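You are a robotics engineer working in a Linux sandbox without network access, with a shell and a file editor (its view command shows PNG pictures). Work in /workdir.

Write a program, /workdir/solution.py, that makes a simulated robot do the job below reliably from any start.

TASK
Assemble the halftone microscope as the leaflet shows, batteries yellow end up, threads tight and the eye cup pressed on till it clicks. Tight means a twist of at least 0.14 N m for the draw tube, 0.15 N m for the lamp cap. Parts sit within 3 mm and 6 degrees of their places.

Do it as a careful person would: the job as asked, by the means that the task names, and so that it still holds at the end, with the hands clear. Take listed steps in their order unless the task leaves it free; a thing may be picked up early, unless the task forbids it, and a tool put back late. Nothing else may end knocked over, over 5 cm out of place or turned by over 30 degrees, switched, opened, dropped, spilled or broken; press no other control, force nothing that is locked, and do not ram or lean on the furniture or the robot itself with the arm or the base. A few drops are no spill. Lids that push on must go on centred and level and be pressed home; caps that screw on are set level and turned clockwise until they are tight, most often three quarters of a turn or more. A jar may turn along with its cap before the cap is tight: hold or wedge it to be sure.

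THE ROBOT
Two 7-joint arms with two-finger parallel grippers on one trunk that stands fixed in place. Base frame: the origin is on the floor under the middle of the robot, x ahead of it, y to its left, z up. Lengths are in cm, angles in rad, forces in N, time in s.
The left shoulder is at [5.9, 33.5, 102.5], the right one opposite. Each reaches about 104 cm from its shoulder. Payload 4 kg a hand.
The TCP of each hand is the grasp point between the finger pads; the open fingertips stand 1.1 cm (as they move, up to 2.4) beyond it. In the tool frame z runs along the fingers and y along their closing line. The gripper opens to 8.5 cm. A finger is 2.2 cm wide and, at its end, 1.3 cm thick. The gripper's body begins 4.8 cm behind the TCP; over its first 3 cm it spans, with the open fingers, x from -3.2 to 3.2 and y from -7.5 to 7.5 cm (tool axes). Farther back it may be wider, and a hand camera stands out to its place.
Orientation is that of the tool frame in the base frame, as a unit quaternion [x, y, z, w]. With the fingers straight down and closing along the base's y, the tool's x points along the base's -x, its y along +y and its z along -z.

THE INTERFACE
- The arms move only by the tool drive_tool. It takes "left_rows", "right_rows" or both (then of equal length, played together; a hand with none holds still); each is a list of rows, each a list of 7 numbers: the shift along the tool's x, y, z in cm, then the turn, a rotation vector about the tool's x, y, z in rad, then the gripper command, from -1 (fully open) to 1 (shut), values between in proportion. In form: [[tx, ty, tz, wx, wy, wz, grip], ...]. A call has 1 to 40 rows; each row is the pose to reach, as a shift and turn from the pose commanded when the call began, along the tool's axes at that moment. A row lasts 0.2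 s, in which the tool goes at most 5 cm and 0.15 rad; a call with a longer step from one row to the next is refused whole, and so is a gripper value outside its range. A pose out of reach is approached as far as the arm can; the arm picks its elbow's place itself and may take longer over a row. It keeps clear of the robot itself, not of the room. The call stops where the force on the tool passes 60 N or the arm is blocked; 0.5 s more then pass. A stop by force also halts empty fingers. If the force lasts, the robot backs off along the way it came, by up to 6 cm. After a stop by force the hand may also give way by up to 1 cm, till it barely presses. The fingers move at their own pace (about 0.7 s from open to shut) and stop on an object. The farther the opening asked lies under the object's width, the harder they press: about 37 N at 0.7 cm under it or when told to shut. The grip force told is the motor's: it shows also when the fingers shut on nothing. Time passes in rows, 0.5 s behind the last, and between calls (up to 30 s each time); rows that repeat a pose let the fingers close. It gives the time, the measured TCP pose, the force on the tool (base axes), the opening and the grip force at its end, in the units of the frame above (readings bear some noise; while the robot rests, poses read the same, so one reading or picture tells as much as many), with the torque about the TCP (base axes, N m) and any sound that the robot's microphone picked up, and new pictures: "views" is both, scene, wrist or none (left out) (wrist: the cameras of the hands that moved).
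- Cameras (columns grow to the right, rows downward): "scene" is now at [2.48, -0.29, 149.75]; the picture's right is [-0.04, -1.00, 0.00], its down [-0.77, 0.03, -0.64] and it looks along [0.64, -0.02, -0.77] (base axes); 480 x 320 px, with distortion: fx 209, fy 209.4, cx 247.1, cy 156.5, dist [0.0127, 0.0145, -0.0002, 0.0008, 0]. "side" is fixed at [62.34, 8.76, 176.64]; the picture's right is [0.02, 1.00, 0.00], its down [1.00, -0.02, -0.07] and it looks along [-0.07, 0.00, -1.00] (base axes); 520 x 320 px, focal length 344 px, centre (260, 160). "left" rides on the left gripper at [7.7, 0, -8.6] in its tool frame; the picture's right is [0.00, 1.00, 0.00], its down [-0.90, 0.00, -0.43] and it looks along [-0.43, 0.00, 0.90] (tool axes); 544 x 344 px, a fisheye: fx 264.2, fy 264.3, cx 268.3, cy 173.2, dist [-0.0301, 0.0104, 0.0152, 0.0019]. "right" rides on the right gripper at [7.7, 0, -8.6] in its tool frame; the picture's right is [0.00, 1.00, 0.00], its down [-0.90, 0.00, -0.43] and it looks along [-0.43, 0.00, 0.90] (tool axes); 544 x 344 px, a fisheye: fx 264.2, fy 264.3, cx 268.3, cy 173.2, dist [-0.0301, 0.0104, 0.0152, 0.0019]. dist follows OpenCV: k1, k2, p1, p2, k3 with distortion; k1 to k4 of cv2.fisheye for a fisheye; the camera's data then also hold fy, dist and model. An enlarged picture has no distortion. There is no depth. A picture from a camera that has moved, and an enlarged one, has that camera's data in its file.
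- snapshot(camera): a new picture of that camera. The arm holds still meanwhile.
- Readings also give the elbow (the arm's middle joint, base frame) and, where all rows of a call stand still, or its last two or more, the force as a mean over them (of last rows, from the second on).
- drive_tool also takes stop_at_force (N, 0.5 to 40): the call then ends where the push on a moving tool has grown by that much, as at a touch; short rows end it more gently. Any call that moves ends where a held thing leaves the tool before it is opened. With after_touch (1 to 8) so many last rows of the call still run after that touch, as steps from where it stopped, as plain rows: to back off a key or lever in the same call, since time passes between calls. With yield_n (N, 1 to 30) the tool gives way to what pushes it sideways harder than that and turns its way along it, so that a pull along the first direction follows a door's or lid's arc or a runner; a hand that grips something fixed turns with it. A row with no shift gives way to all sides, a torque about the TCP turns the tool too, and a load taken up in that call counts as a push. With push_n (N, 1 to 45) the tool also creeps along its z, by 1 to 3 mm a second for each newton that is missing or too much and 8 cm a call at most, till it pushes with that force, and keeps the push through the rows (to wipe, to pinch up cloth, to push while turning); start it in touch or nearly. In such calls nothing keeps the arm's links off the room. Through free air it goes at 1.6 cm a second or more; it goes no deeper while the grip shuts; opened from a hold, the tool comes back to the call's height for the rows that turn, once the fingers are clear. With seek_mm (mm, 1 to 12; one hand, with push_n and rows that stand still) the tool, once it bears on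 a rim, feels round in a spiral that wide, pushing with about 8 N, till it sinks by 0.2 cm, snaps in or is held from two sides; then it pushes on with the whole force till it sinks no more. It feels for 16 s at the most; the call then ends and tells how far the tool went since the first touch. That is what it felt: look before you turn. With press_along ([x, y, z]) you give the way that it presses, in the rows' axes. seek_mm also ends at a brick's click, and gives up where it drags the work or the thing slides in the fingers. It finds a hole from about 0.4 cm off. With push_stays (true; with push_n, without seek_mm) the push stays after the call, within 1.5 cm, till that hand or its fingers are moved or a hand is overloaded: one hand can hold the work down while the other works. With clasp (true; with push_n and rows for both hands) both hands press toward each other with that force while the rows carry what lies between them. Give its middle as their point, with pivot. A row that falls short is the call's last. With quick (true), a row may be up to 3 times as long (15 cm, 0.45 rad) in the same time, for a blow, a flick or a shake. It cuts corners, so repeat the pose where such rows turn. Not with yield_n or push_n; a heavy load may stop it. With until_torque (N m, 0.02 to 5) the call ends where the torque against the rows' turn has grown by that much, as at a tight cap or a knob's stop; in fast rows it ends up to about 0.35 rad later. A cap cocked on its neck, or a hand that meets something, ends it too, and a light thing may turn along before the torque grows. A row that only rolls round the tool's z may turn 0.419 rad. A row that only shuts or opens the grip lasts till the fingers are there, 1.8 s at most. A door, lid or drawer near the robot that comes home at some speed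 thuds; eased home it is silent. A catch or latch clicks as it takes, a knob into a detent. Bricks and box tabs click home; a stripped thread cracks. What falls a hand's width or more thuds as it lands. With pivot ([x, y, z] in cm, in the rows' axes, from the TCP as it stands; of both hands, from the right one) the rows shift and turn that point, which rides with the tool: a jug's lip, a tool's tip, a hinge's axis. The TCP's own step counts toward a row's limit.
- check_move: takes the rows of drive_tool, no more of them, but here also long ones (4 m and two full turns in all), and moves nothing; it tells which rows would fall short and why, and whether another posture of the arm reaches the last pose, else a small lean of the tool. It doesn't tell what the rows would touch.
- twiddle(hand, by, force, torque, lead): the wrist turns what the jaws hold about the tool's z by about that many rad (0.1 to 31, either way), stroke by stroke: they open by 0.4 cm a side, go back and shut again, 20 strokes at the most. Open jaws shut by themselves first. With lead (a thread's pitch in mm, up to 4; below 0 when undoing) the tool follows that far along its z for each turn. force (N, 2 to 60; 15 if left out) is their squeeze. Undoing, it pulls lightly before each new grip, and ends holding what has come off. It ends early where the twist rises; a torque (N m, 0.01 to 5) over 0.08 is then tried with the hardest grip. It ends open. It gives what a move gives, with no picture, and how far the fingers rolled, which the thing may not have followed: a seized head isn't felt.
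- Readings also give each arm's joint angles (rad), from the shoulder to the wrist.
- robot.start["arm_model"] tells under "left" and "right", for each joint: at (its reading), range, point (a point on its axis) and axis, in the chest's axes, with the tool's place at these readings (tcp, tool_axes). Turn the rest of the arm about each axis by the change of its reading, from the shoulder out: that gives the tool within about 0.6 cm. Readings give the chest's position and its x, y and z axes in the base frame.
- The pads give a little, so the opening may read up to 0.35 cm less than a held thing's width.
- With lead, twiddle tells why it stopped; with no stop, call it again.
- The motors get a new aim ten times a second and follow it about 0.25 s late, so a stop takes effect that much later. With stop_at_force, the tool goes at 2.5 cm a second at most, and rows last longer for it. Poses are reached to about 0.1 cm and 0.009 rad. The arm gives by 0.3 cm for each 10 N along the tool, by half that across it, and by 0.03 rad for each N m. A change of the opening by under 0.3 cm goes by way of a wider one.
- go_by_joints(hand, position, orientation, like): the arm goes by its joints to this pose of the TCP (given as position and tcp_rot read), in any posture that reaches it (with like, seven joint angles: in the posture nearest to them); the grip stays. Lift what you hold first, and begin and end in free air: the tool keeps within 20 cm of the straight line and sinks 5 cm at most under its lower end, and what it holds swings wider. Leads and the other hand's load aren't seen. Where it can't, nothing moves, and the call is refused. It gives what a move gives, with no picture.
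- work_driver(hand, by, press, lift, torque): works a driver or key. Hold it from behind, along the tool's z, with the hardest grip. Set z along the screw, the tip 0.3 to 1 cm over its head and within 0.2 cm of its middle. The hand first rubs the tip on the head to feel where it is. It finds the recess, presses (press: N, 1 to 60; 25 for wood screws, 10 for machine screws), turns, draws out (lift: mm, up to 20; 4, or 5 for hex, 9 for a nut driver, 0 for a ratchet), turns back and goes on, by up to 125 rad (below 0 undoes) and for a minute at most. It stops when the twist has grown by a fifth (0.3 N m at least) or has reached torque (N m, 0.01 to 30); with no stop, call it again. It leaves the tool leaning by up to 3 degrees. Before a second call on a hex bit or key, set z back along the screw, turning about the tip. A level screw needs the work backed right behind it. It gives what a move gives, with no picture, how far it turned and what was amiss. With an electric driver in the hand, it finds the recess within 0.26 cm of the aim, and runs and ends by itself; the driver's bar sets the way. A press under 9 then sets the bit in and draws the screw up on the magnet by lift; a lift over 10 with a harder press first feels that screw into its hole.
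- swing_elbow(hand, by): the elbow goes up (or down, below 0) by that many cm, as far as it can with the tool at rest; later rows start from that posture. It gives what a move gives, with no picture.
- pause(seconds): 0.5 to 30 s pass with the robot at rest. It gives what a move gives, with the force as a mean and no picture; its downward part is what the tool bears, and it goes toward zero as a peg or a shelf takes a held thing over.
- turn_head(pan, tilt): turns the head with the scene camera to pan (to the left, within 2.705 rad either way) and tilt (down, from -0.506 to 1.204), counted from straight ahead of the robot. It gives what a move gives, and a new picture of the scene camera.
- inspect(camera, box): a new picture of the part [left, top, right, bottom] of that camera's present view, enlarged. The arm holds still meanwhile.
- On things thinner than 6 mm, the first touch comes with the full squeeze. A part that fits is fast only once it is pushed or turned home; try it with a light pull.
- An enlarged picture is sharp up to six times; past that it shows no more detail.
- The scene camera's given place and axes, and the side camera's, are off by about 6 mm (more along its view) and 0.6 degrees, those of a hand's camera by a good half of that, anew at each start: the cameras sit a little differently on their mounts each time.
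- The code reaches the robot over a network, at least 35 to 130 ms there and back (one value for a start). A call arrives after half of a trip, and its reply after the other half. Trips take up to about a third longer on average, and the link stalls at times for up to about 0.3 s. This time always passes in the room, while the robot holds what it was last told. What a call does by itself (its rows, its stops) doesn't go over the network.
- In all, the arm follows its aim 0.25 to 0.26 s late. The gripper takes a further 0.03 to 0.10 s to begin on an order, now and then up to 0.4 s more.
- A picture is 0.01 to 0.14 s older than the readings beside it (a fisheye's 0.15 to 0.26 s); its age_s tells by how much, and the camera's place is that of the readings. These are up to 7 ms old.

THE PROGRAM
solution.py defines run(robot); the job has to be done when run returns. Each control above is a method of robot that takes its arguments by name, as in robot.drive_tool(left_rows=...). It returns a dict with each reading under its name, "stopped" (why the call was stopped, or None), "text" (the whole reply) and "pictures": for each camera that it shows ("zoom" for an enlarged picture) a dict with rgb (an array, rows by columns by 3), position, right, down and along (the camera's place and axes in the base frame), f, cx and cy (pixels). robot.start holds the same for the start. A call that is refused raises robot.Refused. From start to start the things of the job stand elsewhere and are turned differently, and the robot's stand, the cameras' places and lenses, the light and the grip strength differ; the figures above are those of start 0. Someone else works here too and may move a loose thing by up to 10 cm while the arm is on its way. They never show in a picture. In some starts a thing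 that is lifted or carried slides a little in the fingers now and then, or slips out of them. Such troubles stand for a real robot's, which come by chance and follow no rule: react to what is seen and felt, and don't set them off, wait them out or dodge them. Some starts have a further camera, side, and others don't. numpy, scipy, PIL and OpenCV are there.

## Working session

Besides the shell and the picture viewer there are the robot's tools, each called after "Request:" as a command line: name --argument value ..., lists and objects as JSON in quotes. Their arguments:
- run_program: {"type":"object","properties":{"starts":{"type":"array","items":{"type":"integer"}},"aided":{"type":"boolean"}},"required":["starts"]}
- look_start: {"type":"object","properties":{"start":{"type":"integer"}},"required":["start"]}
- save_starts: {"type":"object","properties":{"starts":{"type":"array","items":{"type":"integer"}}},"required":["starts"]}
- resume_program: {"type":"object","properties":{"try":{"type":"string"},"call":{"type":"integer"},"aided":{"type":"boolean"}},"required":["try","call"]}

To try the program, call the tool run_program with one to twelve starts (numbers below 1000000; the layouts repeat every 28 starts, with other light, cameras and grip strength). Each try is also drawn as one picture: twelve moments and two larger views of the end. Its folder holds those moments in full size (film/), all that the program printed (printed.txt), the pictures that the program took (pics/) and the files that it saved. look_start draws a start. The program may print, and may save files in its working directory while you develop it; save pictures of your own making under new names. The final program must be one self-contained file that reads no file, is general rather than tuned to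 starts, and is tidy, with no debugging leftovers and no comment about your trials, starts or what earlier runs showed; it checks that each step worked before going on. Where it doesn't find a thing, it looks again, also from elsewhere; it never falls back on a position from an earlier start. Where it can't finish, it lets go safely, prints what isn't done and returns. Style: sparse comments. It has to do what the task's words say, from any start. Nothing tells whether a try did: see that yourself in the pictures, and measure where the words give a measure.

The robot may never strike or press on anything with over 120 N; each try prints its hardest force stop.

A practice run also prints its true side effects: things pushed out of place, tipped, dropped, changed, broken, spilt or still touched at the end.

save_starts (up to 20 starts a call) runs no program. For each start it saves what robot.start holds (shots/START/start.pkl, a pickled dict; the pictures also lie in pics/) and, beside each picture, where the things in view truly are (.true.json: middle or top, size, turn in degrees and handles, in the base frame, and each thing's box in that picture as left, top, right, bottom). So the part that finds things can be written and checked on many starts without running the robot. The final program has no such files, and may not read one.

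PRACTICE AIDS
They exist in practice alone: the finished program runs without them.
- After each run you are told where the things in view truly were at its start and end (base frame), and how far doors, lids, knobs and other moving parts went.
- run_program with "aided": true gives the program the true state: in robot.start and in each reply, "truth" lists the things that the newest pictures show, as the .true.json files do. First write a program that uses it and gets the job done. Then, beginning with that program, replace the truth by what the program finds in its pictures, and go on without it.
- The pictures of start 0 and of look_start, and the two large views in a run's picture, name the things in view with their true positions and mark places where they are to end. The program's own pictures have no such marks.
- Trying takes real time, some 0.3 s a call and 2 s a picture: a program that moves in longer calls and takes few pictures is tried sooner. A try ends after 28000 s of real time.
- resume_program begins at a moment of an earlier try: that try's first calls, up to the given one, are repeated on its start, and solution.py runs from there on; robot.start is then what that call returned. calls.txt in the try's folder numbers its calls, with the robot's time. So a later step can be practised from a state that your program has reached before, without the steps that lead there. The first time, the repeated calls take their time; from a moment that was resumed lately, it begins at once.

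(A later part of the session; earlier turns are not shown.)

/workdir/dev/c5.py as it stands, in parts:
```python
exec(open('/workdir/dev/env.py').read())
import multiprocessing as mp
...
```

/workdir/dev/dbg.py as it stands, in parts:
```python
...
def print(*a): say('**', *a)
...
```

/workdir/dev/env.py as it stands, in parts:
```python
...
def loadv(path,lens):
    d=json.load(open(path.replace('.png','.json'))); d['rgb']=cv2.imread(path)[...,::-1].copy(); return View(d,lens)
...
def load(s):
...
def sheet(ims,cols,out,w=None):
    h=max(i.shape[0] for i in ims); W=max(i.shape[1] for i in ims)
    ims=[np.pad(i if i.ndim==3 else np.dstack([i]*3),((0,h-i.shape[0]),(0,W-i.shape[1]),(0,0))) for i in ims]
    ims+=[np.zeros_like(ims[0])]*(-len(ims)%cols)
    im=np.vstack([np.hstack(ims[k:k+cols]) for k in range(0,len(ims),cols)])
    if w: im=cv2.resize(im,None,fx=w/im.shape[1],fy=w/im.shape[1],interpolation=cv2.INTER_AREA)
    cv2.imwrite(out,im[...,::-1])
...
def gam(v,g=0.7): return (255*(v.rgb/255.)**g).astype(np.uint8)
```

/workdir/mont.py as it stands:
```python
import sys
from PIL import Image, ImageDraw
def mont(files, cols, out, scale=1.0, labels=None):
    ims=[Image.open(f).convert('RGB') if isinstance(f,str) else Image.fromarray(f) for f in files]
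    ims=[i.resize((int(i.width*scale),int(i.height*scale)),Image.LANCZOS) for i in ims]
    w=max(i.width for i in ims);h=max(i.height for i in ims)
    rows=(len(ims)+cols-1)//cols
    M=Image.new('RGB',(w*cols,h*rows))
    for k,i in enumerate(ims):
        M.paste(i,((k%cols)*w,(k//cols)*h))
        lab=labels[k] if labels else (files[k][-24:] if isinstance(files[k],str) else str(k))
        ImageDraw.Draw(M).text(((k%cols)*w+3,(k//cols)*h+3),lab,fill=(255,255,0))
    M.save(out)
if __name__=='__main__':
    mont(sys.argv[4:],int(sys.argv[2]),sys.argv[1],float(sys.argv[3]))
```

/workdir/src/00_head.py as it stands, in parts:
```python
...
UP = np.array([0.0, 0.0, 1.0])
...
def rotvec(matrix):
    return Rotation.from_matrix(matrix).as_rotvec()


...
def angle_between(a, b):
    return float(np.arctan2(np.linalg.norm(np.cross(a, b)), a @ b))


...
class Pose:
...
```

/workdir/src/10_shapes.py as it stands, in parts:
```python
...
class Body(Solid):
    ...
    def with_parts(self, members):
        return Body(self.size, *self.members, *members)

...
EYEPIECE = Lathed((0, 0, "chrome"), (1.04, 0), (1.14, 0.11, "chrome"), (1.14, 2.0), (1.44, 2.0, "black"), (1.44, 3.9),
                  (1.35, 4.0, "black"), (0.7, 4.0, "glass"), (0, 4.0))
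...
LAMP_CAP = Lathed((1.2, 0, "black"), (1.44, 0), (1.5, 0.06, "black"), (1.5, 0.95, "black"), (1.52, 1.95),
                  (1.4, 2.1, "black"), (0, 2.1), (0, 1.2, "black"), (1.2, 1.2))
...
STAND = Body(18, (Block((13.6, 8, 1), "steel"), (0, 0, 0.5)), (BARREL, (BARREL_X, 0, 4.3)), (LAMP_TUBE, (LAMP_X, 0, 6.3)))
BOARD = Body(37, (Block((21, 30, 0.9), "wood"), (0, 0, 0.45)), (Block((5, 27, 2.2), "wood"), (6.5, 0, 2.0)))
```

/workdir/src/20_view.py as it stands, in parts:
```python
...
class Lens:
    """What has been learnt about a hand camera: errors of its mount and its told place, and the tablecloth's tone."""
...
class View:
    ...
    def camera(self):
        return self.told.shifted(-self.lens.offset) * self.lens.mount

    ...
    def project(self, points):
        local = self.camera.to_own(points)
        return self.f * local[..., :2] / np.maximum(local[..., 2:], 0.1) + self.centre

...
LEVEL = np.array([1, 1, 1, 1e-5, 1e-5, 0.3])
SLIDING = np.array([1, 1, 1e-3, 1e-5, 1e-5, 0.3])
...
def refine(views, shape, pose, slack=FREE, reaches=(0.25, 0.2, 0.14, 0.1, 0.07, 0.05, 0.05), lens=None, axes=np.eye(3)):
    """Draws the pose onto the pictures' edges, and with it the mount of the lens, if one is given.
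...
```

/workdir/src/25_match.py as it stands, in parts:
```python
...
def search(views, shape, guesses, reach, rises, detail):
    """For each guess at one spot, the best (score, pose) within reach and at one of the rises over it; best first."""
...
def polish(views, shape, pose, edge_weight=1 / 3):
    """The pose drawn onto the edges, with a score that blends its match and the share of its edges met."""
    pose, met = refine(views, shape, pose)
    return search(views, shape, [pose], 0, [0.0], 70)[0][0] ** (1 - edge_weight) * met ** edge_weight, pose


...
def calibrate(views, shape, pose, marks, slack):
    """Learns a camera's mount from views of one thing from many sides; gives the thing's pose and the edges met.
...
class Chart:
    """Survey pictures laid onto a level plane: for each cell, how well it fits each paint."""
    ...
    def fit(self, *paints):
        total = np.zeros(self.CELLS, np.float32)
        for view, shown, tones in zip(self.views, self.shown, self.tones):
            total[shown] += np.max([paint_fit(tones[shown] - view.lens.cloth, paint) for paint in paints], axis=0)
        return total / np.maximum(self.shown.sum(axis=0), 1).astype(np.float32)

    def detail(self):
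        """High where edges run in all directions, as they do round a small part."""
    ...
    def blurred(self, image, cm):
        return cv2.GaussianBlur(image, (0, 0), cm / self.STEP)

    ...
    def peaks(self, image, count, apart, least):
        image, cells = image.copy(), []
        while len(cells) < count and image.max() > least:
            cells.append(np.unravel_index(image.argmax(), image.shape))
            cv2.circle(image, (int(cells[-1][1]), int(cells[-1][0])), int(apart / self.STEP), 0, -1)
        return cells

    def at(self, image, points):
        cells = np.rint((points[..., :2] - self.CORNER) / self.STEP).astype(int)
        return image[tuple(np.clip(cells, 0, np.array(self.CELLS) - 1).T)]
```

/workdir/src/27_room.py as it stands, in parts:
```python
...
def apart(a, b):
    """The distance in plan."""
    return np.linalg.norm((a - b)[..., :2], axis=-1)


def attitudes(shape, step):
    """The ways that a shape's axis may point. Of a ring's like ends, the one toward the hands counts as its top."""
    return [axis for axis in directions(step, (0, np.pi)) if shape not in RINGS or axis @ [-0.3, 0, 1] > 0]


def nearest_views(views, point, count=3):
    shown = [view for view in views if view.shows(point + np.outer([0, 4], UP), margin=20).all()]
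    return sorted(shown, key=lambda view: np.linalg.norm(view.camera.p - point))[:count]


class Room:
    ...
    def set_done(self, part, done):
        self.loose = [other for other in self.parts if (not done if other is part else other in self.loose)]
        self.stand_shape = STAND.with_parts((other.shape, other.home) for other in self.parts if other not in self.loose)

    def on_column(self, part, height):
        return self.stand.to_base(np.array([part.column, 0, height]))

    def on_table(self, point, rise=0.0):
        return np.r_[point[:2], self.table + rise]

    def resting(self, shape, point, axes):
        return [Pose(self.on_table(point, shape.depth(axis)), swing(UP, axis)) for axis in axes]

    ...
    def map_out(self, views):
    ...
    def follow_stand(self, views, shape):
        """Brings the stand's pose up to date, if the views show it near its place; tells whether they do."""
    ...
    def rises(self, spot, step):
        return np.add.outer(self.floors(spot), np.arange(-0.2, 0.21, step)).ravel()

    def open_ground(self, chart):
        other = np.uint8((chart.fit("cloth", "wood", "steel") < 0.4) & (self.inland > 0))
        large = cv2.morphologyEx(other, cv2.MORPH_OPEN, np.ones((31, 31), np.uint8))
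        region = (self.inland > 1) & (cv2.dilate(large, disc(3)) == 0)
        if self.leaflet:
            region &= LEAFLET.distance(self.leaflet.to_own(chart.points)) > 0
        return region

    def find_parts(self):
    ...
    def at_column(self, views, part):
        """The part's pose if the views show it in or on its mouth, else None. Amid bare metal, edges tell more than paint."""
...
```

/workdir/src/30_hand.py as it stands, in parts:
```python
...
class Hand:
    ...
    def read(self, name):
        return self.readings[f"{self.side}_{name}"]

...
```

Request:
run_program --starts '[20,21,22,23,24,25,26,27]'

```text
start 20: the program ran to its end; ended at 1223 s after 617 calls; force stops 0; side effects: none; picture: runs/029_start20/film.png
truly, at the start (base frame, cm): microscope stand middle [59.4, -34.6, 79.8], turned -168.0 degrees; objective lens middle [50.7, 5.2, 75.6], turned -131.0 degrees; spacer ring middle [58.3, -8.9, 74.7], turned -64.0 degrees; scale ring middle [58.1, 5.2, 75.6], turned -103.0 degrees; eyepiece middle [61.6, 27.9, 76.0], turned 154.0 degrees; lamp battery middle [58.1, 23.5, 77.4], turned 54.0 degrees; lamp battery middle [48.0, -15.0, 76.5], turned 104.0 degrees; draw tube middle [57.8, -1.7, 77.3], turned 131.0 degrees; eye cup middle [47.2, -4.4, 75.5], turned -43.0 degrees; lamp cap middle [69.3, -21.5, 75.0], turned -160.0 degrees; microscope parts board middle [59.0, 9.0, 75.5], turned -90.0 degrees
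truly, at the end (base frame, cm): microscope stand middle [59.4, -34.5, 79.8], turned -170.0 degrees; objective lens middle [62.1, -34.0, 78.3], turned -147.0 degrees; spacer ring middle [62.2, -34.0, 79.7], turned 0.0 degrees; scale ring middle [62.2, -34.0, 81.1], turned -5.0 degrees; eyepiece middle [62.2, -34.0, 85.6], turned 94.0 degrees; lamp battery middle [55.3, -35.2, 83.3], turned -9.0 degrees; lamp battery middle [55.3, -35.3, 78.3], turned 75.0 degrees; draw tube middle [62.2, -34.0, 83.2], turned -86.0 degrees; eye cup middle [62.2, -34.0, 87.9], turned -83.0 degrees; lamp cap middle [55.3, -35.2, 85.8], turned -20.0 degrees
truly, parts that move: plate cleaner flip lid turns from 0 (shut) to 140 (open) degrees: 125 at the start, 125 to 125 on the way, 125 at the end
second battery: no grip on the second battery is free

start 21: the program ran to its end; ended at 1509 s after 752 calls; force stops 0; side effects: none; picture: runs/029_start21/film.png
truly, at the start (base frame, cm): microscope stand middle [51.0, -24.4, 79.8], turned 95.0 degrees; objective lens middle [70.2, -5.0, 75.2], turned 162.0 degrees; spacer ring middle [59.9, 31.2, 74.7], turned 55.0 degrees; scale ring middle [51.6, 3.6, 75.6], turned 108.0 degrees; eyepiece middle [50.7, 18.2, 76.9], turned 160.0 degrees; lamp battery middle [71.4, 26.8, 76.5], turned -63.0 degrees; lamp battery middle [69.2, 16.5, 77.4], turned 151.0 degrees; draw tube middle [71.6, 2.2, 76.8], turned -124.0 degrees; eye cup middle [56.4, 25.1, 75.5], turned 126.0 degrees; lamp cap middle [57.1, -12.2, 75.0], turned -104.0 degrees; microscope parts board middle [59.0, 9.0, 75.5], turned -90.0 degrees; leaflet middle [87.2, -2.1, 87.3], turned -86.0 degrees
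truly, at the end (base frame, cm): microscope stand middle [51.0, -24.4, 79.8], turned 95.0 degrees; objective lens middle [51.2, -27.2, 78.3], turned -125.0 degrees; spacer ring middle [51.2, -27.2, 79.7], turned 2.0 degrees; scale ring middle [51.3, -27.1, 81.1], turned 76.0 degrees; eyepiece middle [51.3, -27.1, 85.6], turned 113.0 degrees; lamp battery middle [50.7, -20.2, 83.3], turned -88.0 degrees; lamp battery middle [50.6, -20.1, 78.3], turned 121.0 degrees; draw tube middle [51.2, -27.1, 83.2], turned 23.0 degrees; eye cup middle [51.3, -27.1, 87.9], turned 19.0 degrees; lamp cap middle [50.6, -20.2, 85.8], turned -6.0 degrees
truly, parts that move: plate cleaner flip lid turns from 0 (shut) to 140 (open) degrees: 125 at the start, 125 to 125 on the way, 125 at the end
eye cup: the eye cup sits askew in the fingers

start 22: the program ran to its end; ended at 1601 s after 825 calls; force stops 0; side effects: none; picture: runs/029_start22/film.png
truly, at the start (base frame, cm): microscope stand middle [66.8, -15.3, 79.8], turned -8.0 degrees; objective lens middle [55.4, 22.4, 75.6], turned 15.0 degrees; spacer ring middle [52.7, -18.2, 74.7], turned -87.0 degrees; scale ring middle [70.0, 34.3, 74.7], turned 43.0 degrees; eyepiece middle [54.0, 14.8, 76.9], turned -111.0 degrees; lamp battery middle [74.4, 14.8, 76.5], turned -122.0 degrees; lamp battery middle [57.6, 26.7, 77.4], turned -53.0 degrees; draw tube middle [75.2, 28.3, 76.8], turned -168.0 degrees; eye cup middle [56.3, -6.1, 75.0], turned -6.0 degrees; lamp cap middle [74.7, 21.2, 75.5], turned -84.0 degrees; microscope parts board middle [63.0, 13.2, 75.5], turned -90.0 degrees; leaflet middle [90.7, 5.3, 87.3], turned -87.0 degrees
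truly, at the end (base frame, cm): microscope stand middle [66.1, -15.6, 79.8], turned -13.0 degrees; objective lens middle [63.4, -14.9, 78.3], turned -47.0 degrees; spacer ring middle [63.4, -14.9, 79.7], turned -87.0 degrees; scale ring middle [63.4, -14.9, 81.1], turned -47.0 degrees; eyepiece middle [63.4, -14.9, 85.6], turned -137.0 degrees; lamp battery middle [70.2, -16.5, 83.3], turned -138.0 degrees; lamp battery middle [70.2, -16.6, 78.3], turned -80.0 degrees; draw tube middle [63.4, -14.9, 83.2], turned 92.0 degrees; eye cup middle [63.4, -14.9, 87.9], turned 44.0 degrees; lamp cap middle [70.2, -16.5, 85.8], turned 29.0 degrees
truly, parts that move: plate cleaner flip lid turns from 0 (shut) to 140 (open) degrees: 125 at the start, 125 to 125 on the way, 125 at the end
draw tube: the draw tube is not where it was

start 23: the program ran to its end; ended at 1565 s after 833 calls; force stops 0; side effects: none; picture: runs/029_start23/film.png
truly, at the start (base frame, cm): microscope stand middle [57.3, -37.7, 79.8], turned 158.0 degrees; objective lens middle [64.3, -28.1, 74.7], turned -15.0 degrees; spacer ring middle [59.0, -9.8, 75.6], turned -36.0 degrees; scale ring middle [48.2, 14.6, 75.2], turned 76.0 degrees; eyepiece middle [48.9, 5.9, 76.9], turned -30.0 degrees; lamp battery middle [68.0, -12.6, 77.4], turned -38.0 degrees; lamp battery middle [53.2, -11.9, 77.4], turned -66.0 degrees; draw tube middle [47.7, -13.4, 77.3], turned -87.0 degrees; eye cup middle [61.8, 21.5, 75.0], turned 135.0 degrees; lamp cap middle [75.1, -16.6, 75.0], turned 105.0 degrees; microscope parts board middle [58.0, -1.2, 75.5], turned -90.0 degrees
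truly, at the end (base frame, cm): microscope stand middle [57.3, -37.6, 79.8], turned 158.0 degrees; objective lens middle [59.9, -38.7, 78.3], turned -24.0 degrees; spacer ring middle [59.9, -38.7, 79.7], turned -59.0 degrees; scale ring middle [59.9, -38.7, 81.1], turned 141.0 degrees; eyepiece middle [59.9, -38.6, 85.6], turned -71.0 degrees; lamp battery middle [53.4, -36.1, 78.3], turned -58.0 degrees; lamp battery middle [53.4, -36.1, 83.3], turned -93.0 degrees; draw tube middle [59.9, -38.7, 83.2], turned 62.0 degrees; eye cup middle [59.9, -38.6, 87.9], turned 73.0 degrees; lamp cap middle [53.4, -36.1, 85.8], turned -131.0 degrees
truly, parts that move: plate cleaner flip lid turns from 0 (shut) to 140 (open) degrees: 125 at the start, 125 to 125 on the way, 125 at the end
spacer ring: the right hand was stopped: stopped in row 10 (right hand): the held thing left the tool; the commanded pose is now the measured one
lamp cap: the right hand was stopped: stopped in row 1 (right hand): the held thing left the tool; the commanded pose is now the measured one

start 24: the program ran to its end; ended at 1733 s after 876 calls; force stops 0; side effects: none; picture: runs/029_start24/film.png
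truly, at the start (base frame, cm): microscope stand middle [66.9, -17.6, 79.8], turned -169.0 degrees; objective lens middle [79.3, 36.2, 74.7], turned 0.0 degrees; spacer ring middle [57.3, -7.8, 74.7], turned -136.0 degrees; scale ring middle [80.2, 3.5, 75.2], turned -170.0 degrees; eyepiece middle [59.7, 29.0, 76.9], turned 46.0 degrees; lamp battery middle [84.4, 30.9, 76.5], turned 125.0 degrees; lamp battery middle [68.3, 2.3, 76.5], turned 9.0 degrees; draw tube middle [66.3, -5.1, 76.4], turned 37.0 degrees; eye cup middle [68.5, 35.5, 75.5], turned -177.0 degrees; lamp cap middle [60.0, 36.4, 75.0], turned 94.0 degrees; microscope parts board middle [69.0, 19.0, 75.5], turned -90.0 degrees
truly, at the end (base frame, cm): microscope stand middle [66.9, -17.6, 79.8], turned -170.0 degrees; objective lens middle [69.7, -17.0, 78.3], turned 127.0 degrees; spacer ring middle [69.7, -17.0, 79.7], turned -144.0 degrees; scale ring middle [69.7, -17.0, 81.1], turned 2.0 degrees; eyepiece middle [69.7, -17.0, 85.6], turned 4.0 degrees; lamp battery middle [62.8, -18.3, 78.3], turned 163.0 degrees; lamp battery middle [62.8, -18.3, 83.3], turned -8.0 degrees; draw tube middle [69.7, -17.0, 83.2], turned -154.0 degrees; eye cup middle [69.7, -17.0, 87.9], turned 90.0 degrees; lamp cap middle [62.8, -18.3, 85.8], turned 135.0 degrees
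scale ring: the fingers missed the scale ring
scale ring: the scale ring is not where it was

start 25: the program ran to its end; ended at 2014 s after 989 calls; force stops 0; side effects: none; picture: runs/029_start25/film.png
truly, at the start (base frame, cm): microscope stand middle [63.6, -24.4, 79.8], turned -131.0 degrees; objective lens middle [62.4, 26.3, 75.6], turned 32.0 degrees; spacer ring middle [53.3, 37.3, 74.7], turned -8.0 degrees; scale ring middle [53.9, 27.2, 75.6], turned 87.0 degrees; eyepiece middle [70.6, -12.2, 75.5], turned 7.0 degrees; lamp battery middle [76.1, 8.4, 74.7], turned 87.0 degrees; lamp battery middle [62.2, 6.6, 77.4], turned 152.0 degrees; draw tube middle [52.7, 6.9, 77.3], turned -40.0 degrees; eye cup middle [52.1, -8.4, 75.0], turned -125.0 degrees; lamp cap middle [82.7, -16.3, 75.0], turned 117.0 degrees; microscope parts board middle [63.1, 13.9, 75.5], turned -91.0 degrees
truly, at the end (base frame, cm): microscope stand middle [63.7, -24.4, 79.8], turned -131.0 degrees; objective lens middle [65.5, -22.3, 78.3], turned -16.0 degrees; spacer ring middle [65.5, -22.3, 79.7], turned -78.0 degrees; scale ring middle [65.6, -22.3, 81.1], turned 22.0 degrees; eyepiece middle [65.5, -22.3, 85.6], turned -140.0 degrees; lamp battery middle [60.9, -27.5, 78.3], turned 108.0 degrees; lamp battery middle [60.9, -27.5, 83.3], turned 131.0 degrees; draw tube middle [65.5, -22.3, 83.2], turned 109.0 degrees; eye cup middle [65.5, -22.3, 87.9], turned -140.0 degrees; lamp cap middle [60.9, -27.5, 85.8], turned 177.0 degrees
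truly, parts that move: plate cleaner flip lid turns from 0 (shut) to 140 (open) degrees: 125 at the start, 125 to 125 on the way, 125 at the end
scale ring: the left hand was stopped: stopped in row 9 (left hand): the held thing left the tool; the commanded pose is now the measured one
lamp cap: the right hand was stopped: stopped in row 10 (right hand): the held thing left the tool; the commanded pose is now the measured one

start 26: the program ran to its end; ended at 1776 s after 894 calls; force stops 0; side effects: none; picture: runs/029_start26/film.png
truly, at the start (base frame, cm): microscope stand middle [60.2, -22.9, 79.8], turned 16.0 degrees; objective lens middle [51.0, -3.2, 74.7], turned 162.0 degrees; spacer ring middle [75.4, 27.7, 74.7], turned 117.0 degrees; scale ring middle [56.4, 26.8, 75.6], turned 45.0 degrees; eyepiece middle [59.1, 32.3, 76.0], turned -178.0 degrees; lamp battery middle [65.8, -0.5, 77.4], turned -111.0 degrees; lamp battery middle [73.4, -5.8, 76.5], turned 14.0 degrees; draw tube middle [49.9, 11.5, 77.3], turned -95.0 degrees; eye cup middle [74.9, 15.9, 75.0], turned -43.0 degrees; lamp cap middle [75.1, -0.7, 75.0], turned -124.0 degrees; microscope parts board middle [59.0, 14.0, 75.5], turned -90.0 degrees
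truly, at the end (base frame, cm): microscope stand middle [60.2, -22.9, 79.8], turned 16.0 degrees; objective lens middle [57.5, -23.7, 78.3], turned -146.0 degrees; spacer ring middle [57.5, -23.7, 79.7], turned -36.0 degrees; scale ring middle [57.5, -23.7, 81.1], turned 0.0 degrees; eyepiece middle [57.5, -23.7, 85.6], turned 125.0 degrees; lamp battery middle [64.2, -21.7, 78.3], turned -116.0 degrees; lamp battery middle [64.2, -21.8, 83.3], turned -1.0 degrees; draw tube middle [57.5, -23.7, 83.2], turned 37.0 degrees; eye cup middle [57.5, -23.7, 87.9], turned -68.0 degrees; lamp cap middle [64.2, -21.8, 85.8], turned 130.0 degrees
truly, parts that move: plate cleaner flip lid turns from 0 (shut) to 140 (open) degrees: 125 at the start, 125 to 125 on the way, 125 at the end
spacer ring: the left hand was stopped: stopped in row 11 (left hand): the held thing left the tool; the commanded pose is now the measured one
draw tube: the right hand was stopped: stopped in row 1 (right hand): the held thing left the tool; the commanded pose is now the measured one

start 27: the program ran to its end; ended at 2762 s after 1322 calls; force stops 0; side effects: none; picture: runs/029_start27/film.png
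truly, at the start (base frame, cm): microscope stand middle [60.7, -28.4, 79.8], turned 140.0 degrees; objective lens middle [58.1, -6.8, 74.7], turned -176.0 degrees; spacer ring middle [66.6, -6.4, 74.7], turned 165.0 degrees; scale ring middle [49.6, 9.4, 75.6], turned -178.0 degrees; eyepiece middle [74.7, 24.5, 76.0], turned 162.0 degrees; lamp battery middle [48.1, -1.7, 76.5], turned -81.0 degrees; lamp battery middle [60.7, 28.7, 77.4], turned -132.0 degrees; draw tube middle [52.9, 31.3, 76.4], turned -163.0 degrees; eye cup middle [48.2, -11.8, 75.0], turned -125.0 degrees; lamp cap middle [52.5, -2.2, 75.5], turned -20.0 degrees; microscope parts board middle [59.0, 14.0, 75.5], turned -90.0 degrees; leaflet middle [91.8, 15.7, 87.3], turned -87.0 degrees
truly, at the end (base frame, cm): microscope stand middle [60.7, -28.3, 79.8], turned 140.0 degrees; objective lens middle [62.9, -30.1, 78.3], turned 161.0 degrees; spacer ring middle [62.9, -30.1, 79.7], turned 148.0 degrees; scale ring middle [62.9, -30.1, 81.1], turned 149.0 degrees; eyepiece middle [77.5, 21.8, 75.5], turned -131.0 degrees; lamp battery middle [48.1, -1.7, 76.5], turned -81.0 degrees; lamp battery middle [60.7, 28.7, 77.4], turned -132.0 degrees; draw tube middle [62.9, -30.1, 83.2], turned -37.0 degrees; eye cup middle [48.2, -11.8, 75.0], turned -125.0 degrees; lamp cap middle [52.5, -2.2, 75.5], turned -20.0 degrees
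truly, parts that move: plate cleaner flip lid turns from 0 (shut) to 140 (open) degrees: 125 at the start, 125 to 125 on the way, 125 at the end
draw tube: the right hand was stopped: stopped in row 5 (right hand): the held thing left the tool; the commanded pose is now the measured one
eyepiece: the left hand was stopped: stopped in row 5 (left hand): the held thing left the tool; the commanded pose is now the measured one
eyepiece: the eyepiece is not where it was
eyepiece: the eyepiece is not where it was
eyepiece: the eyepiece is not where it was
eyepiece: the eyepiece is not where it was
eyepiece: the eyepiece is not where it was
eyepiece: the eyepiece is not where it was
eyepiece: the eyepiece is not where it was
eyepiece: the eyepiece is not where it was
eyepiece: the eyepiece is not where it was
eyepiece: the eyepiece is not where it was
eyepiece: the eyepiece is not where it was
Not done: eyepiece, eye cup, first battery, second battery, lamp cap
```

View /workdir/runs/029_start27/film.png

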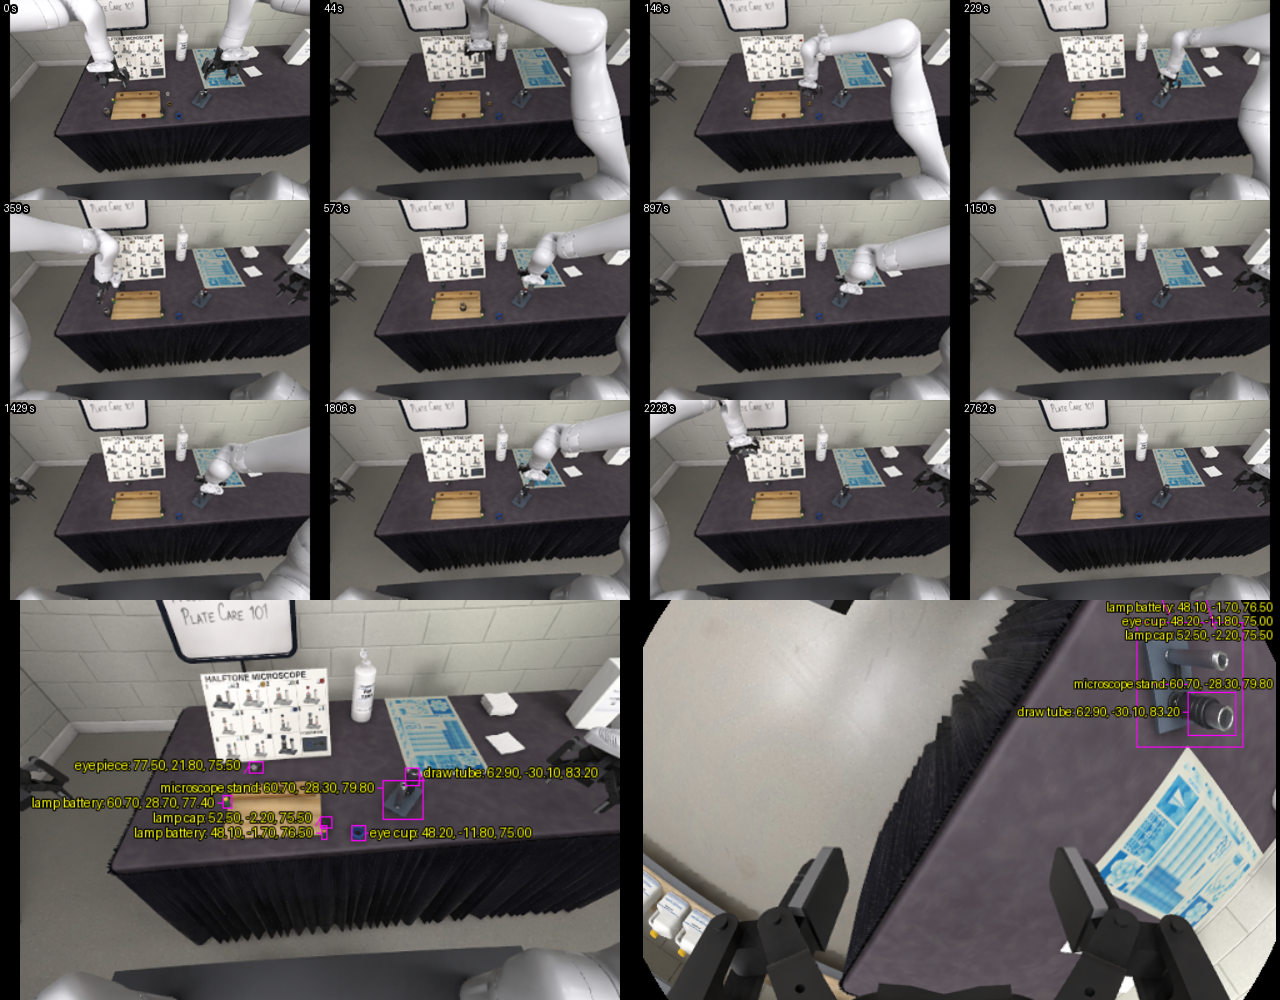

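```bash
cd /workdir; cp solution.py solution_029.py.bak; ls runs/029_start27/pics | wc -l; ls runs/029_start27/pics | tail -4; cat runs/029_start27/pics/$(ls runs/029_start27/pics | grep json | tail -1); echo; head -c 600 runs/029_start27/calls.txt; grep -n "left the tool" runs/029_start27/calls.txt | cut -c1-200
```

```text
736
996_zoom.json
996_zoom.png
999_zoom.json
999_zoom.png
{"position": [43.44, -12.36, 113.99], "right": [0.0056, 1.0, 0.0015], "down": [0.8557, -0.0056, 0.5175], "along": [0.5175, -0.0015, -0.8557], "f": 382.7, "cx": 272.6, "cy": 404.6, "age_s": 0.206}
1 2.9 s go_by_joints
2 5.4 s go_by_joints
3 6.2 s drive_tool
4 8.5 s drive_tool
5 9.3 s drive_tool
6 9.4 s inspect
7 11.0 s drive_tool
8 11.8 s drive_tool
9 11.9 s inspect
10 13.6 s drive_tool
11 14.4 s drive_tool
12 14.5 s inspect
13 16.1 s drive_tool
14 16.9 s drive_tool
15 17.0 s inspect
16 18.7 s drive_tool
17 19.5 s drive_tool
18 19.7 s inspect
19 21.3 s drive_tool
20 22.1 s drive_tool
21 22.2 s inspect
22 23.9 s drive_tool
23 24.7 s drive_tool
24 24.8 s inspect
25 26.5 s drive_tool
26 27.3 s drive_tool
27 27.4 s inspect
28 28.2 s drive_tool
29 31.2 s drive_tool
30 33.4 s drive_tool
31 34
```

```bash
cd /workdir && cat > dev/rp.py <<'E'
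exec(open('/workdir/dev/env.py').read())
def replay(run):
    """surveys of a plain run, as lists of views, with calibrated lenses"""
    L=dict(left=Lens(),right=Lens()); files=sorted(glob.glob(run+'/pics/*_zoom.json'),key=lambda p:int(p.split('/')[-1].split('_')[0]))
    D=[json.load(open(f)) for f in files]; wide=[d['f']<520 for d in D]
    S=[];k=0
    while k<len(D):
        j=k
        while j<len(D) and wide[j]: j+=1
        if j-k>=12: S.append((k,j)); k=j
        else: k+=1
    get=lambda k,side: loadv(files[k].replace('.json','.png'),L[side])
    def survey(n):
        a,b=S[n]; return [get(k,'left' if k-a<(b-a)/2 else 'right') for k in range(a,b)]
    r=Room(); V=survey(0); r.map_out(V)
    pose,met=calibrate([get(k,'right') for k in range(S[0][1],S[0][1]+6)],r.stand_shape,r.stand,STAND.members[1:],LEVEL)
    r.stand,r.table,L['right'].play=pose,pose.p[2],0.08
    r.board,_=refine([v for v in V if apart(v.camera.p,r.board.p)<45],BOARD,Pose(r.on_table(r.board.p),r.board.R),SLIDING,(0.8,0.6,0.45,0.3,0.2,0.15),L['left'])
    return r,S,survey,get,files,L
E
cat > dev/h1.py <<'E'
exec(open('/workdir/dev/rp.py').read())
r,S,survey,get,files,L=replay('runs/029_start27'); print(S,r.stand.p,r.board.p,r.leaflet.p)
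for q in r.parts[:4]: r.set_done(q,True)
st=r.stand; L['left'].play=0.1
T=np.array([77.5,21.8,75.5]); ims=[]
for n in (2,3):
    V=survey(n); r.map_out(V); r.stand=st
    chart=Chart(r.chart.views,r.table+1.8); og=r.open_ground(chart); det=chart.detail()
    print('leaflet',r.leaflet.p,'open',chart.at(og,T),'detail',chart.at(det,T))
    cells=chart.peaks(det*og,40,3.2,0.03); promise=chart.blurred(chart.fit(*EYEPIECE.paints-{'chrome'}),1.2)
    print([ (k,chart.points[c].round(1),round(det[c],3),round(promise[c],2)) for k,c in enumerate(sorted(cells,key=lambda c:-promise[c])) if apart(chart.points[c],T)<6],len(cells))
    r.find_parts(); print([(round(s.score,2),s.pose.p.round(1)) for s in sorted(r.sightings,key=lambda s:-s.score) if s.shape is EYEPIECE][:6]); print([(p.name,p.pose and p.pose.p.round(1)) for p in r.loose])
    ims+=[np.uint8(255*np.clip(np.dstack([det*5,det*5*og,og*0.3]),0,1))[::-1,::-1]]
    for v in nearest_views(V,T)[:2]:
        c=np.rint(v.project(T)).astype(int); im=np.pad(gam(v),((68,68),(128,128),(0,0)))[c[1]:c[1]+136,c[0]:c[0]+256]; ims.append(cv2.resize(im,(512,272)))
sheet(ims,3,'v/h1.png')
E
time OMP_NUM_THREADS=1 python dev/h1.py
```

```text
[(0, 16), (56, 72), (87, 103), (114, 130), (137, 153), (162, 178), (187, 203), (210, 226), (235, 251), (260, 276), (285, 301), (310, 326), (337, 353)] [ 60.75  -28.432  73.933] [59.051 13.915 73.933] [96.105 16.034 84.192]
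leaflet [96.105 15.784 84.125] open True detail 0.22704045655274324
[(1, array([79.2, 20. , 75.7]), np.float64(0.301), np.float32(0.41)), (4, array([78.8, 23. , 75.7]), np.float64(0.201), np.float32(0.33)), (14, array([75.8, 22.8, 75.7]), np.float64(0.274), np.float32(0.19))] 40
[(0.37, array([77.6, 21.8, 75.4])), (0.34, array([52.3, -2.4, 76. ])), (0.31, array([77.6, 21.9, 75.4])), (0.29, array([52.6, -2.8, 76. ])), (0.27, array([77.7, 21.9, 75.2])), (0.24, array([ 59.2, -29.5,  76.4]))]
[('eyepiece', array([77.6, 21.8, 75.4])), ('eye cup', array([ 48.3, -11.9,  74.7])), ('first battery', array([60.7, 28.6, 77.5])), ('second battery', array([48. , -1.8, 76.4])), ('lamp cap', array([52.5, -2.4, 75.6]))]
leaflet [96.092 15.801 84.125] open True detail 0.2296127810531943
[(1, array([79.2, 20. , 75.7]), np.float64(0.302), np.float32(0.43)), (4, array([78.8, 23. , 75.7]), np.float64(0.203), np.float32(0.34)), (12, array([75.8, 22.8, 75.7]), np.float64(0.274), np.float32(0.2))] 40
[(0.38, array([77.7, 21.8, 75.4])), (0.33, array([77.6, 21.9, 75.4])), (0.32, array([52.4, -2.7, 75.7])), (0.31, array([52.5, -2.7, 75.7])), (0.29, array([77.7, 21.9, 75.2])), (0.24, array([ 59.4, -28.9,  77.2]))]
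[('eyepiece', array([77.7, 21.8, 75.4])), ('eye cup', array([ 48.3, -11.9,  74.9])), ('first battery', array([60.6, 28.5, 77.5])), ('second battery', array([48.2, -1.8, 76.2])), ('lamp cap', array([52.5, -2.3, 75.4]))]
real	2m40.545s
user	2m37.967s
sys	0m0.802s
```

View /workdir/v/h1.png

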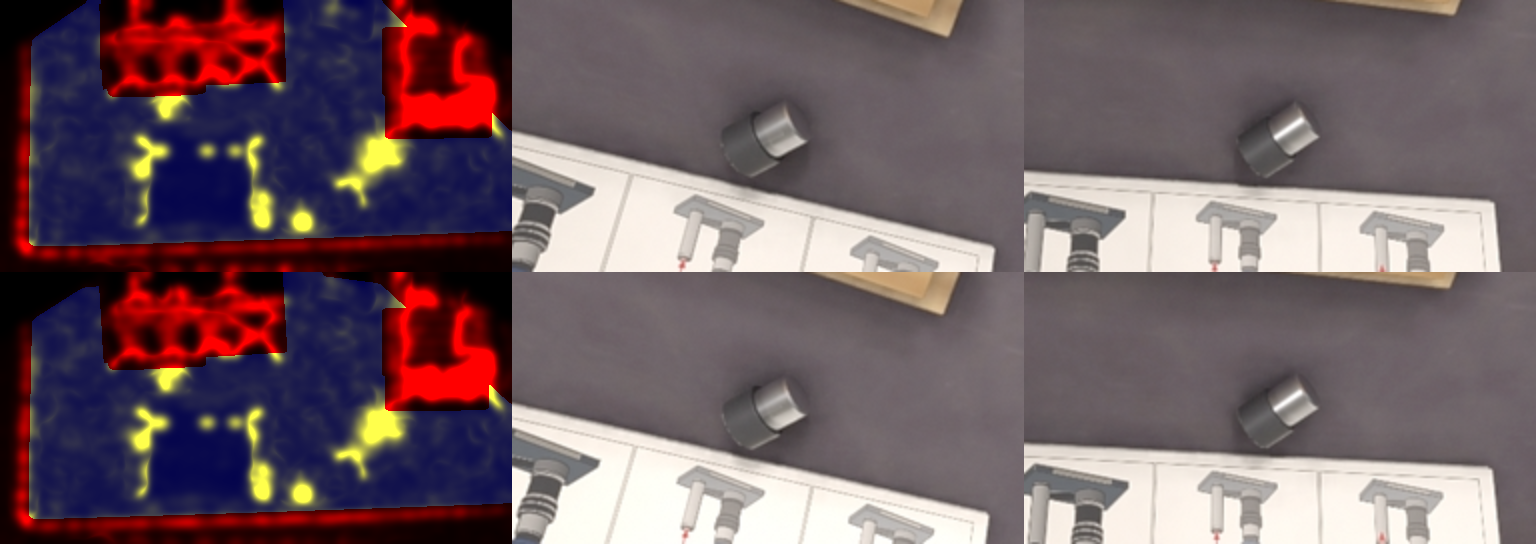

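```bash
cd /workdir && cat > dev/h2.py <<'E'
exec(open('/workdir/dev/rp.py').read())
r,S,survey,get,files,L=replay('runs/029_start27')
for q in r.parts[:4]: r.set_done(q,True)
L['left'].play=0.1
T=np.array([77.5,21.8,75.5]); ims=[]; keep=[]
for k in list(range(108,114))+list(range(135,137)):
    v=get(k,'left'); c=v.told.p; print(k,c,v.told.R[:,2],v.project(T),v.rgb.shape); ims.append(cv2.resize(gam(v),(360,360)))
sheet(ims,4,'v/h2.png')
views=[get(108,'left'),get(109,'left')]
for sh in (EYEPIECE,LAMP_CAP):
    hits=search(views,sh,r.resting(sh,T,attitudes(sh,0.25)),2.0,r.rises(T,0.1),48)[:4]
    for s,po in hits:
        p2,met=refine(views,sh,po); print(sh is EYEPIECE,'%.2f'%s,po.p,po.axis,'->','%.2f'%polish(views,sh,po)[0],'%.2f'%met,p2.p,p2.axis)
print(L['left'].mount.p,rotvec(L['left'].mount.R))
E
time OMP_NUM_THREADS=1 python dev/h2.py
```

```text
108 [64.85 18.47 96.85] [ 0.691  0.167 -0.703] [268.026 310.428] (544, 544, 3)
109 [70.81 10.64 96.38] [ 0.366  0.612 -0.701] [268.711 305.528] (544, 544, 3)
110 [39.36 -4.64 97.1 ] [ 0.701  0.131 -0.701] [ 799.899 1000.071] (544, 544, 3)
111 [44.26  7.69 97.29] [ 0.443 -0.56  -0.699] [2255.423  112.436] (544, 544, 3)
112 [ 46.76 -25.01  98.65] [ 0.676 -0.225 -0.702] [2870.45   299.557] (544, 544, 3)
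113 [ 60.94 -16.26  98.71] [-0.104 -0.706 -0.7  ] [ 135653.043 -552958.182] (544, 544, 3)
135 [64.92 18.9  96.45] [ 0.693  0.173 -0.7  ] [267.959 304.086] (544, 544, 3)
136 [70.96 10.45 96.63] [ 0.366  0.614 -0.7  ] [272.619 302.473] (544, 544, 3)
True 0.32 [77.718 21.772 75.463] [ 0.724 -0.68   0.121] -> 0.47 0.54 [77.464 21.721 75.634] [ 0.759 -0.651 -0.004]
True 0.31 [77.389 21.772 75.692] [ 0.724 -0.68  -0.121] -> 0.47 0.54 [77.463 21.72  75.636] [ 0.759 -0.651 -0.005]
True 0.29 [76.814 22.347 76.132] [ 0.402  0.232 -0.885] -> 0.25 0.17 [77.244 22.611 75.187] [ 0.352  0.212 -0.912]
True 0.27 [77.307 21.854 76.126] [ 0.663  0.    -0.749] -> 0.27 0.23 [77.636 22.045 75.315] [ 0.677  0.064 -0.733]
False 0.41 [77.902 21.709 75.93 ] [0.513 0.643 0.568] -> 0.35 0.22 [77.957 21.772 75.696] [0.534 0.687 0.492]
False 0.39 [77.963 21.647 75.887] [0.661 0.661 0.355] -> 0.29 0.21 [78.257 21.891 75.216] [0.596 0.714 0.366]
False 0.39 [77.963 21.647 75.896] [-0.603 -0.56  -0.568] -> 0.34 0.24 [77.838 21.376 76.358] [-0.56  -0.654 -0.508]
False 0.38 [77.84  22.078 75.496] [-0.411 -0.713 -0.568] -> 0.33 0.28 [77.25  21.916 76.134] [-0.461 -0.74  -0.49 ]
[-0.059 -0.051  0.244] [ 0.003 -0.003 -0.   ]
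real	0m29.107s
user	0m28.784s
sys	0m0.280s
```

View /workdir/v/h2.png

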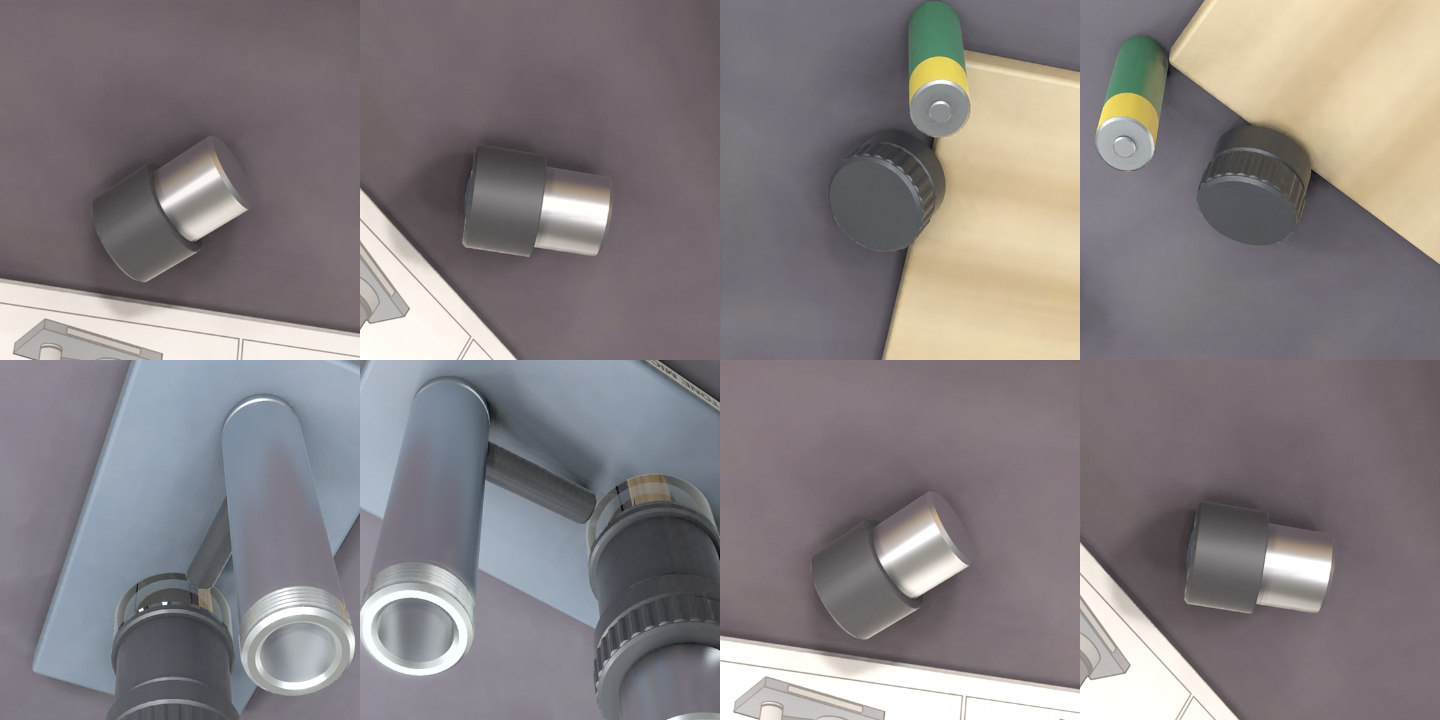

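```bash
cd /workdir && grep -h "seat second battery True" runs/02[4578]_start*/log.txt | cut -c1-90 | awk '{$1="";print}' | cut -c26-; cat > dev/h3.py <<'E'
exec(open('/workdir/dev/rp.py').read())
r,S,survey,get,files,L=replay('runs/029_start20'); print(S,len(files))
for q in r.parts[:7]: r.set_done(q,True)
p=r.parts[7]; ims=[]
for k in range(len(files)-18,len(files)):
    ims.append(cv2.resize(gam(get(k,'right')),(200,200))); cv2.putText(ims[-1],str(k),(5,20),0,0.7,(0,255,0),2)
sheet(ims,9,'v/h3.png')
E
OMP_NUM_THREADS=1 python dev/h3.py
```

```text
 0.50 [ 0.04 -0. 0.01] tilt 0.00 home no truth
 0.45 [-0.01 0.01 0.05] tilt 0.01 home no truth
 0.49 [0.01 0.01 0.04] tilt 0.00 home no truth
 0.52 [-0.03 0.03 0.03] tilt 0.01 home no truth
 0.55 [-0.02 -0.02 0.03] tilt 0.01 home no truth
 0.47 [ 0.02 -0.01 0. ] tilt 0.00 home no truth
 0.52 [ 0.01 -0. 0.05] tilt 0.01 home no truth
 0.51 [ 0. -0.02 0.01] tilt 0.01 home no truth
 0.44 [-0.01 -0.02 0.03] tilt 0.00 home no truth
 0.51 [ 0.01 -0. 0.04] tilt 0.01 home no truth
 0.52 [-0.03 0.02 0.02] tilt 0.01 home no truth
 0.55 [0. 0.01 0.03] tilt 0.01 home no truth
 0.49 [-0.03 -0.02 0.04] tilt 0.01 home no truth
 0.56 [-0. -0.02 -0. ] tilt 0.01 home no truth
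 0.55 [-0.03 -0.02 0.07] tilt 0.00 home no truth
 0.54 [ 0.05 -0.02 -0.01] tilt 0.01 home err [-0.05 -0.04
 0.50 [ 0.05 -0.07 0.03] tilt 0.02 home err [-0.03 0.06 -
 0.48 [ 0.04 -0.02 -0. ] tilt 0.01 home err [ 0.06 0.01 -
 0.58 [0.01 0.02 0.05] tilt 0.01 home err [ 0.03 -0.02 0.0
 0.59 [-0.02 -0.03 0.02] tilt 0.01 home err [ 0.06 -0.04 -
 0.63 [-0.03 -0.03 0.03] tilt 0.00 home err [ 0.01 0.01 -
 0.57 [-0.04 -0.03 0.05] tilt 0.01 home err [ 0.06 0.01 -
 0.54 [ 0.09 -0.01 0.05] tilt 0.02 home err [-0.01 0.02 -
 0.66 [ 0. -0. 0.02] tilt 0.00 home err [0.08 0.03 0.0
[(0, 16)] 103
```

View /workdir/v/h3.png

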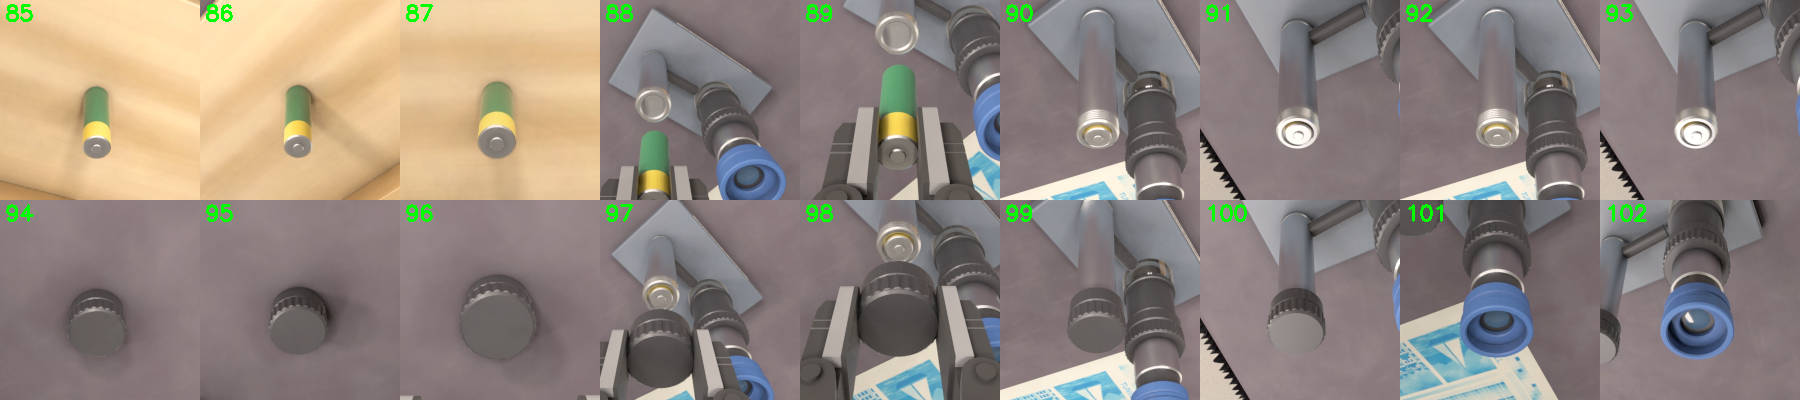

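```bash
cd /workdir && cat > dev/h3.py <<'E'
exec(open('/workdir/dev/rp.py').read())
r,S,survey,get,files,L=replay('runs/029_start20')
for q in r.parts[:7]: r.set_done(q,True)
p=r.parts[7]; _p=polish
def polish(views,shape,pose,**k):
    s,po=_p(views,shape,pose,**k); print('  %s %.2f'%(type(shape).__name__,s),po.p-r.on_column(p,p.seat),'%.2f'%angle_between(po.axis,UP)); return s,po
for k in (90,92):
    V=[get(k,'right'),get(k+1,'right')]; print(r.follow_stand(V,r.stand_shape.with_parts([(p.shape,p.home)])),r.stand.p)
    r.at_column(V,p)
E
OMP_NUM_THREADS=1 python dev/h3.py | awk 'NR<8 || (NR>14 && NR<26) || NR>33'
```

```text
True [ 59.521 -34.439  74.006]
  Fitted 0.53 [-0.007 -0.212  0.002] 0.10
  Fitted 0.40 [-0.253 -0.5    0.218] 0.23
  Fitted 0.20 [-0.034  0.406  0.482] 0.20
  Fitted 0.14 [0.04  0.124 1.322] 0.09
  Fitted 0.13 [0.072 0.121 1.442] 0.07
  Fitted 0.06 [-0.039  0.018  2.109] 0.12
  Lathed 0.36 [0.339 0.745 3.225] 2.41
  Lathed 0.27 [0.345 0.982 3.41 ] 0.75
  Lathed 0.31 [0.163 1.027 3.494] 0.71
  Lathed 0.22 [-1.256  0.661  3.441] 2.21
True [ 59.506 -34.417  74.006]
  Fitted 0.56 [-0.    -0.006  0.017] 0.02
  Fitted 0.42 [-0.107 -0.604  0.262] 0.27
  Fitted 0.21 [-0.039  0.471  0.518] 0.21
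  Fitted 0.14 [0.009 0.084 1.343] 0.05
  Fitted 0.11 [-0.012 -0.059  1.912] 0.21
  Fitted 0.09 [0.007 0.025 1.818] 0.08
  Lathed 0.26 [0.345 0.968 3.474] 0.75
  Lathed 0.24 [-1.262  0.664  3.455] 2.23
  Lathed 0.31 [0.203 1.096 3.545] 0.73
```

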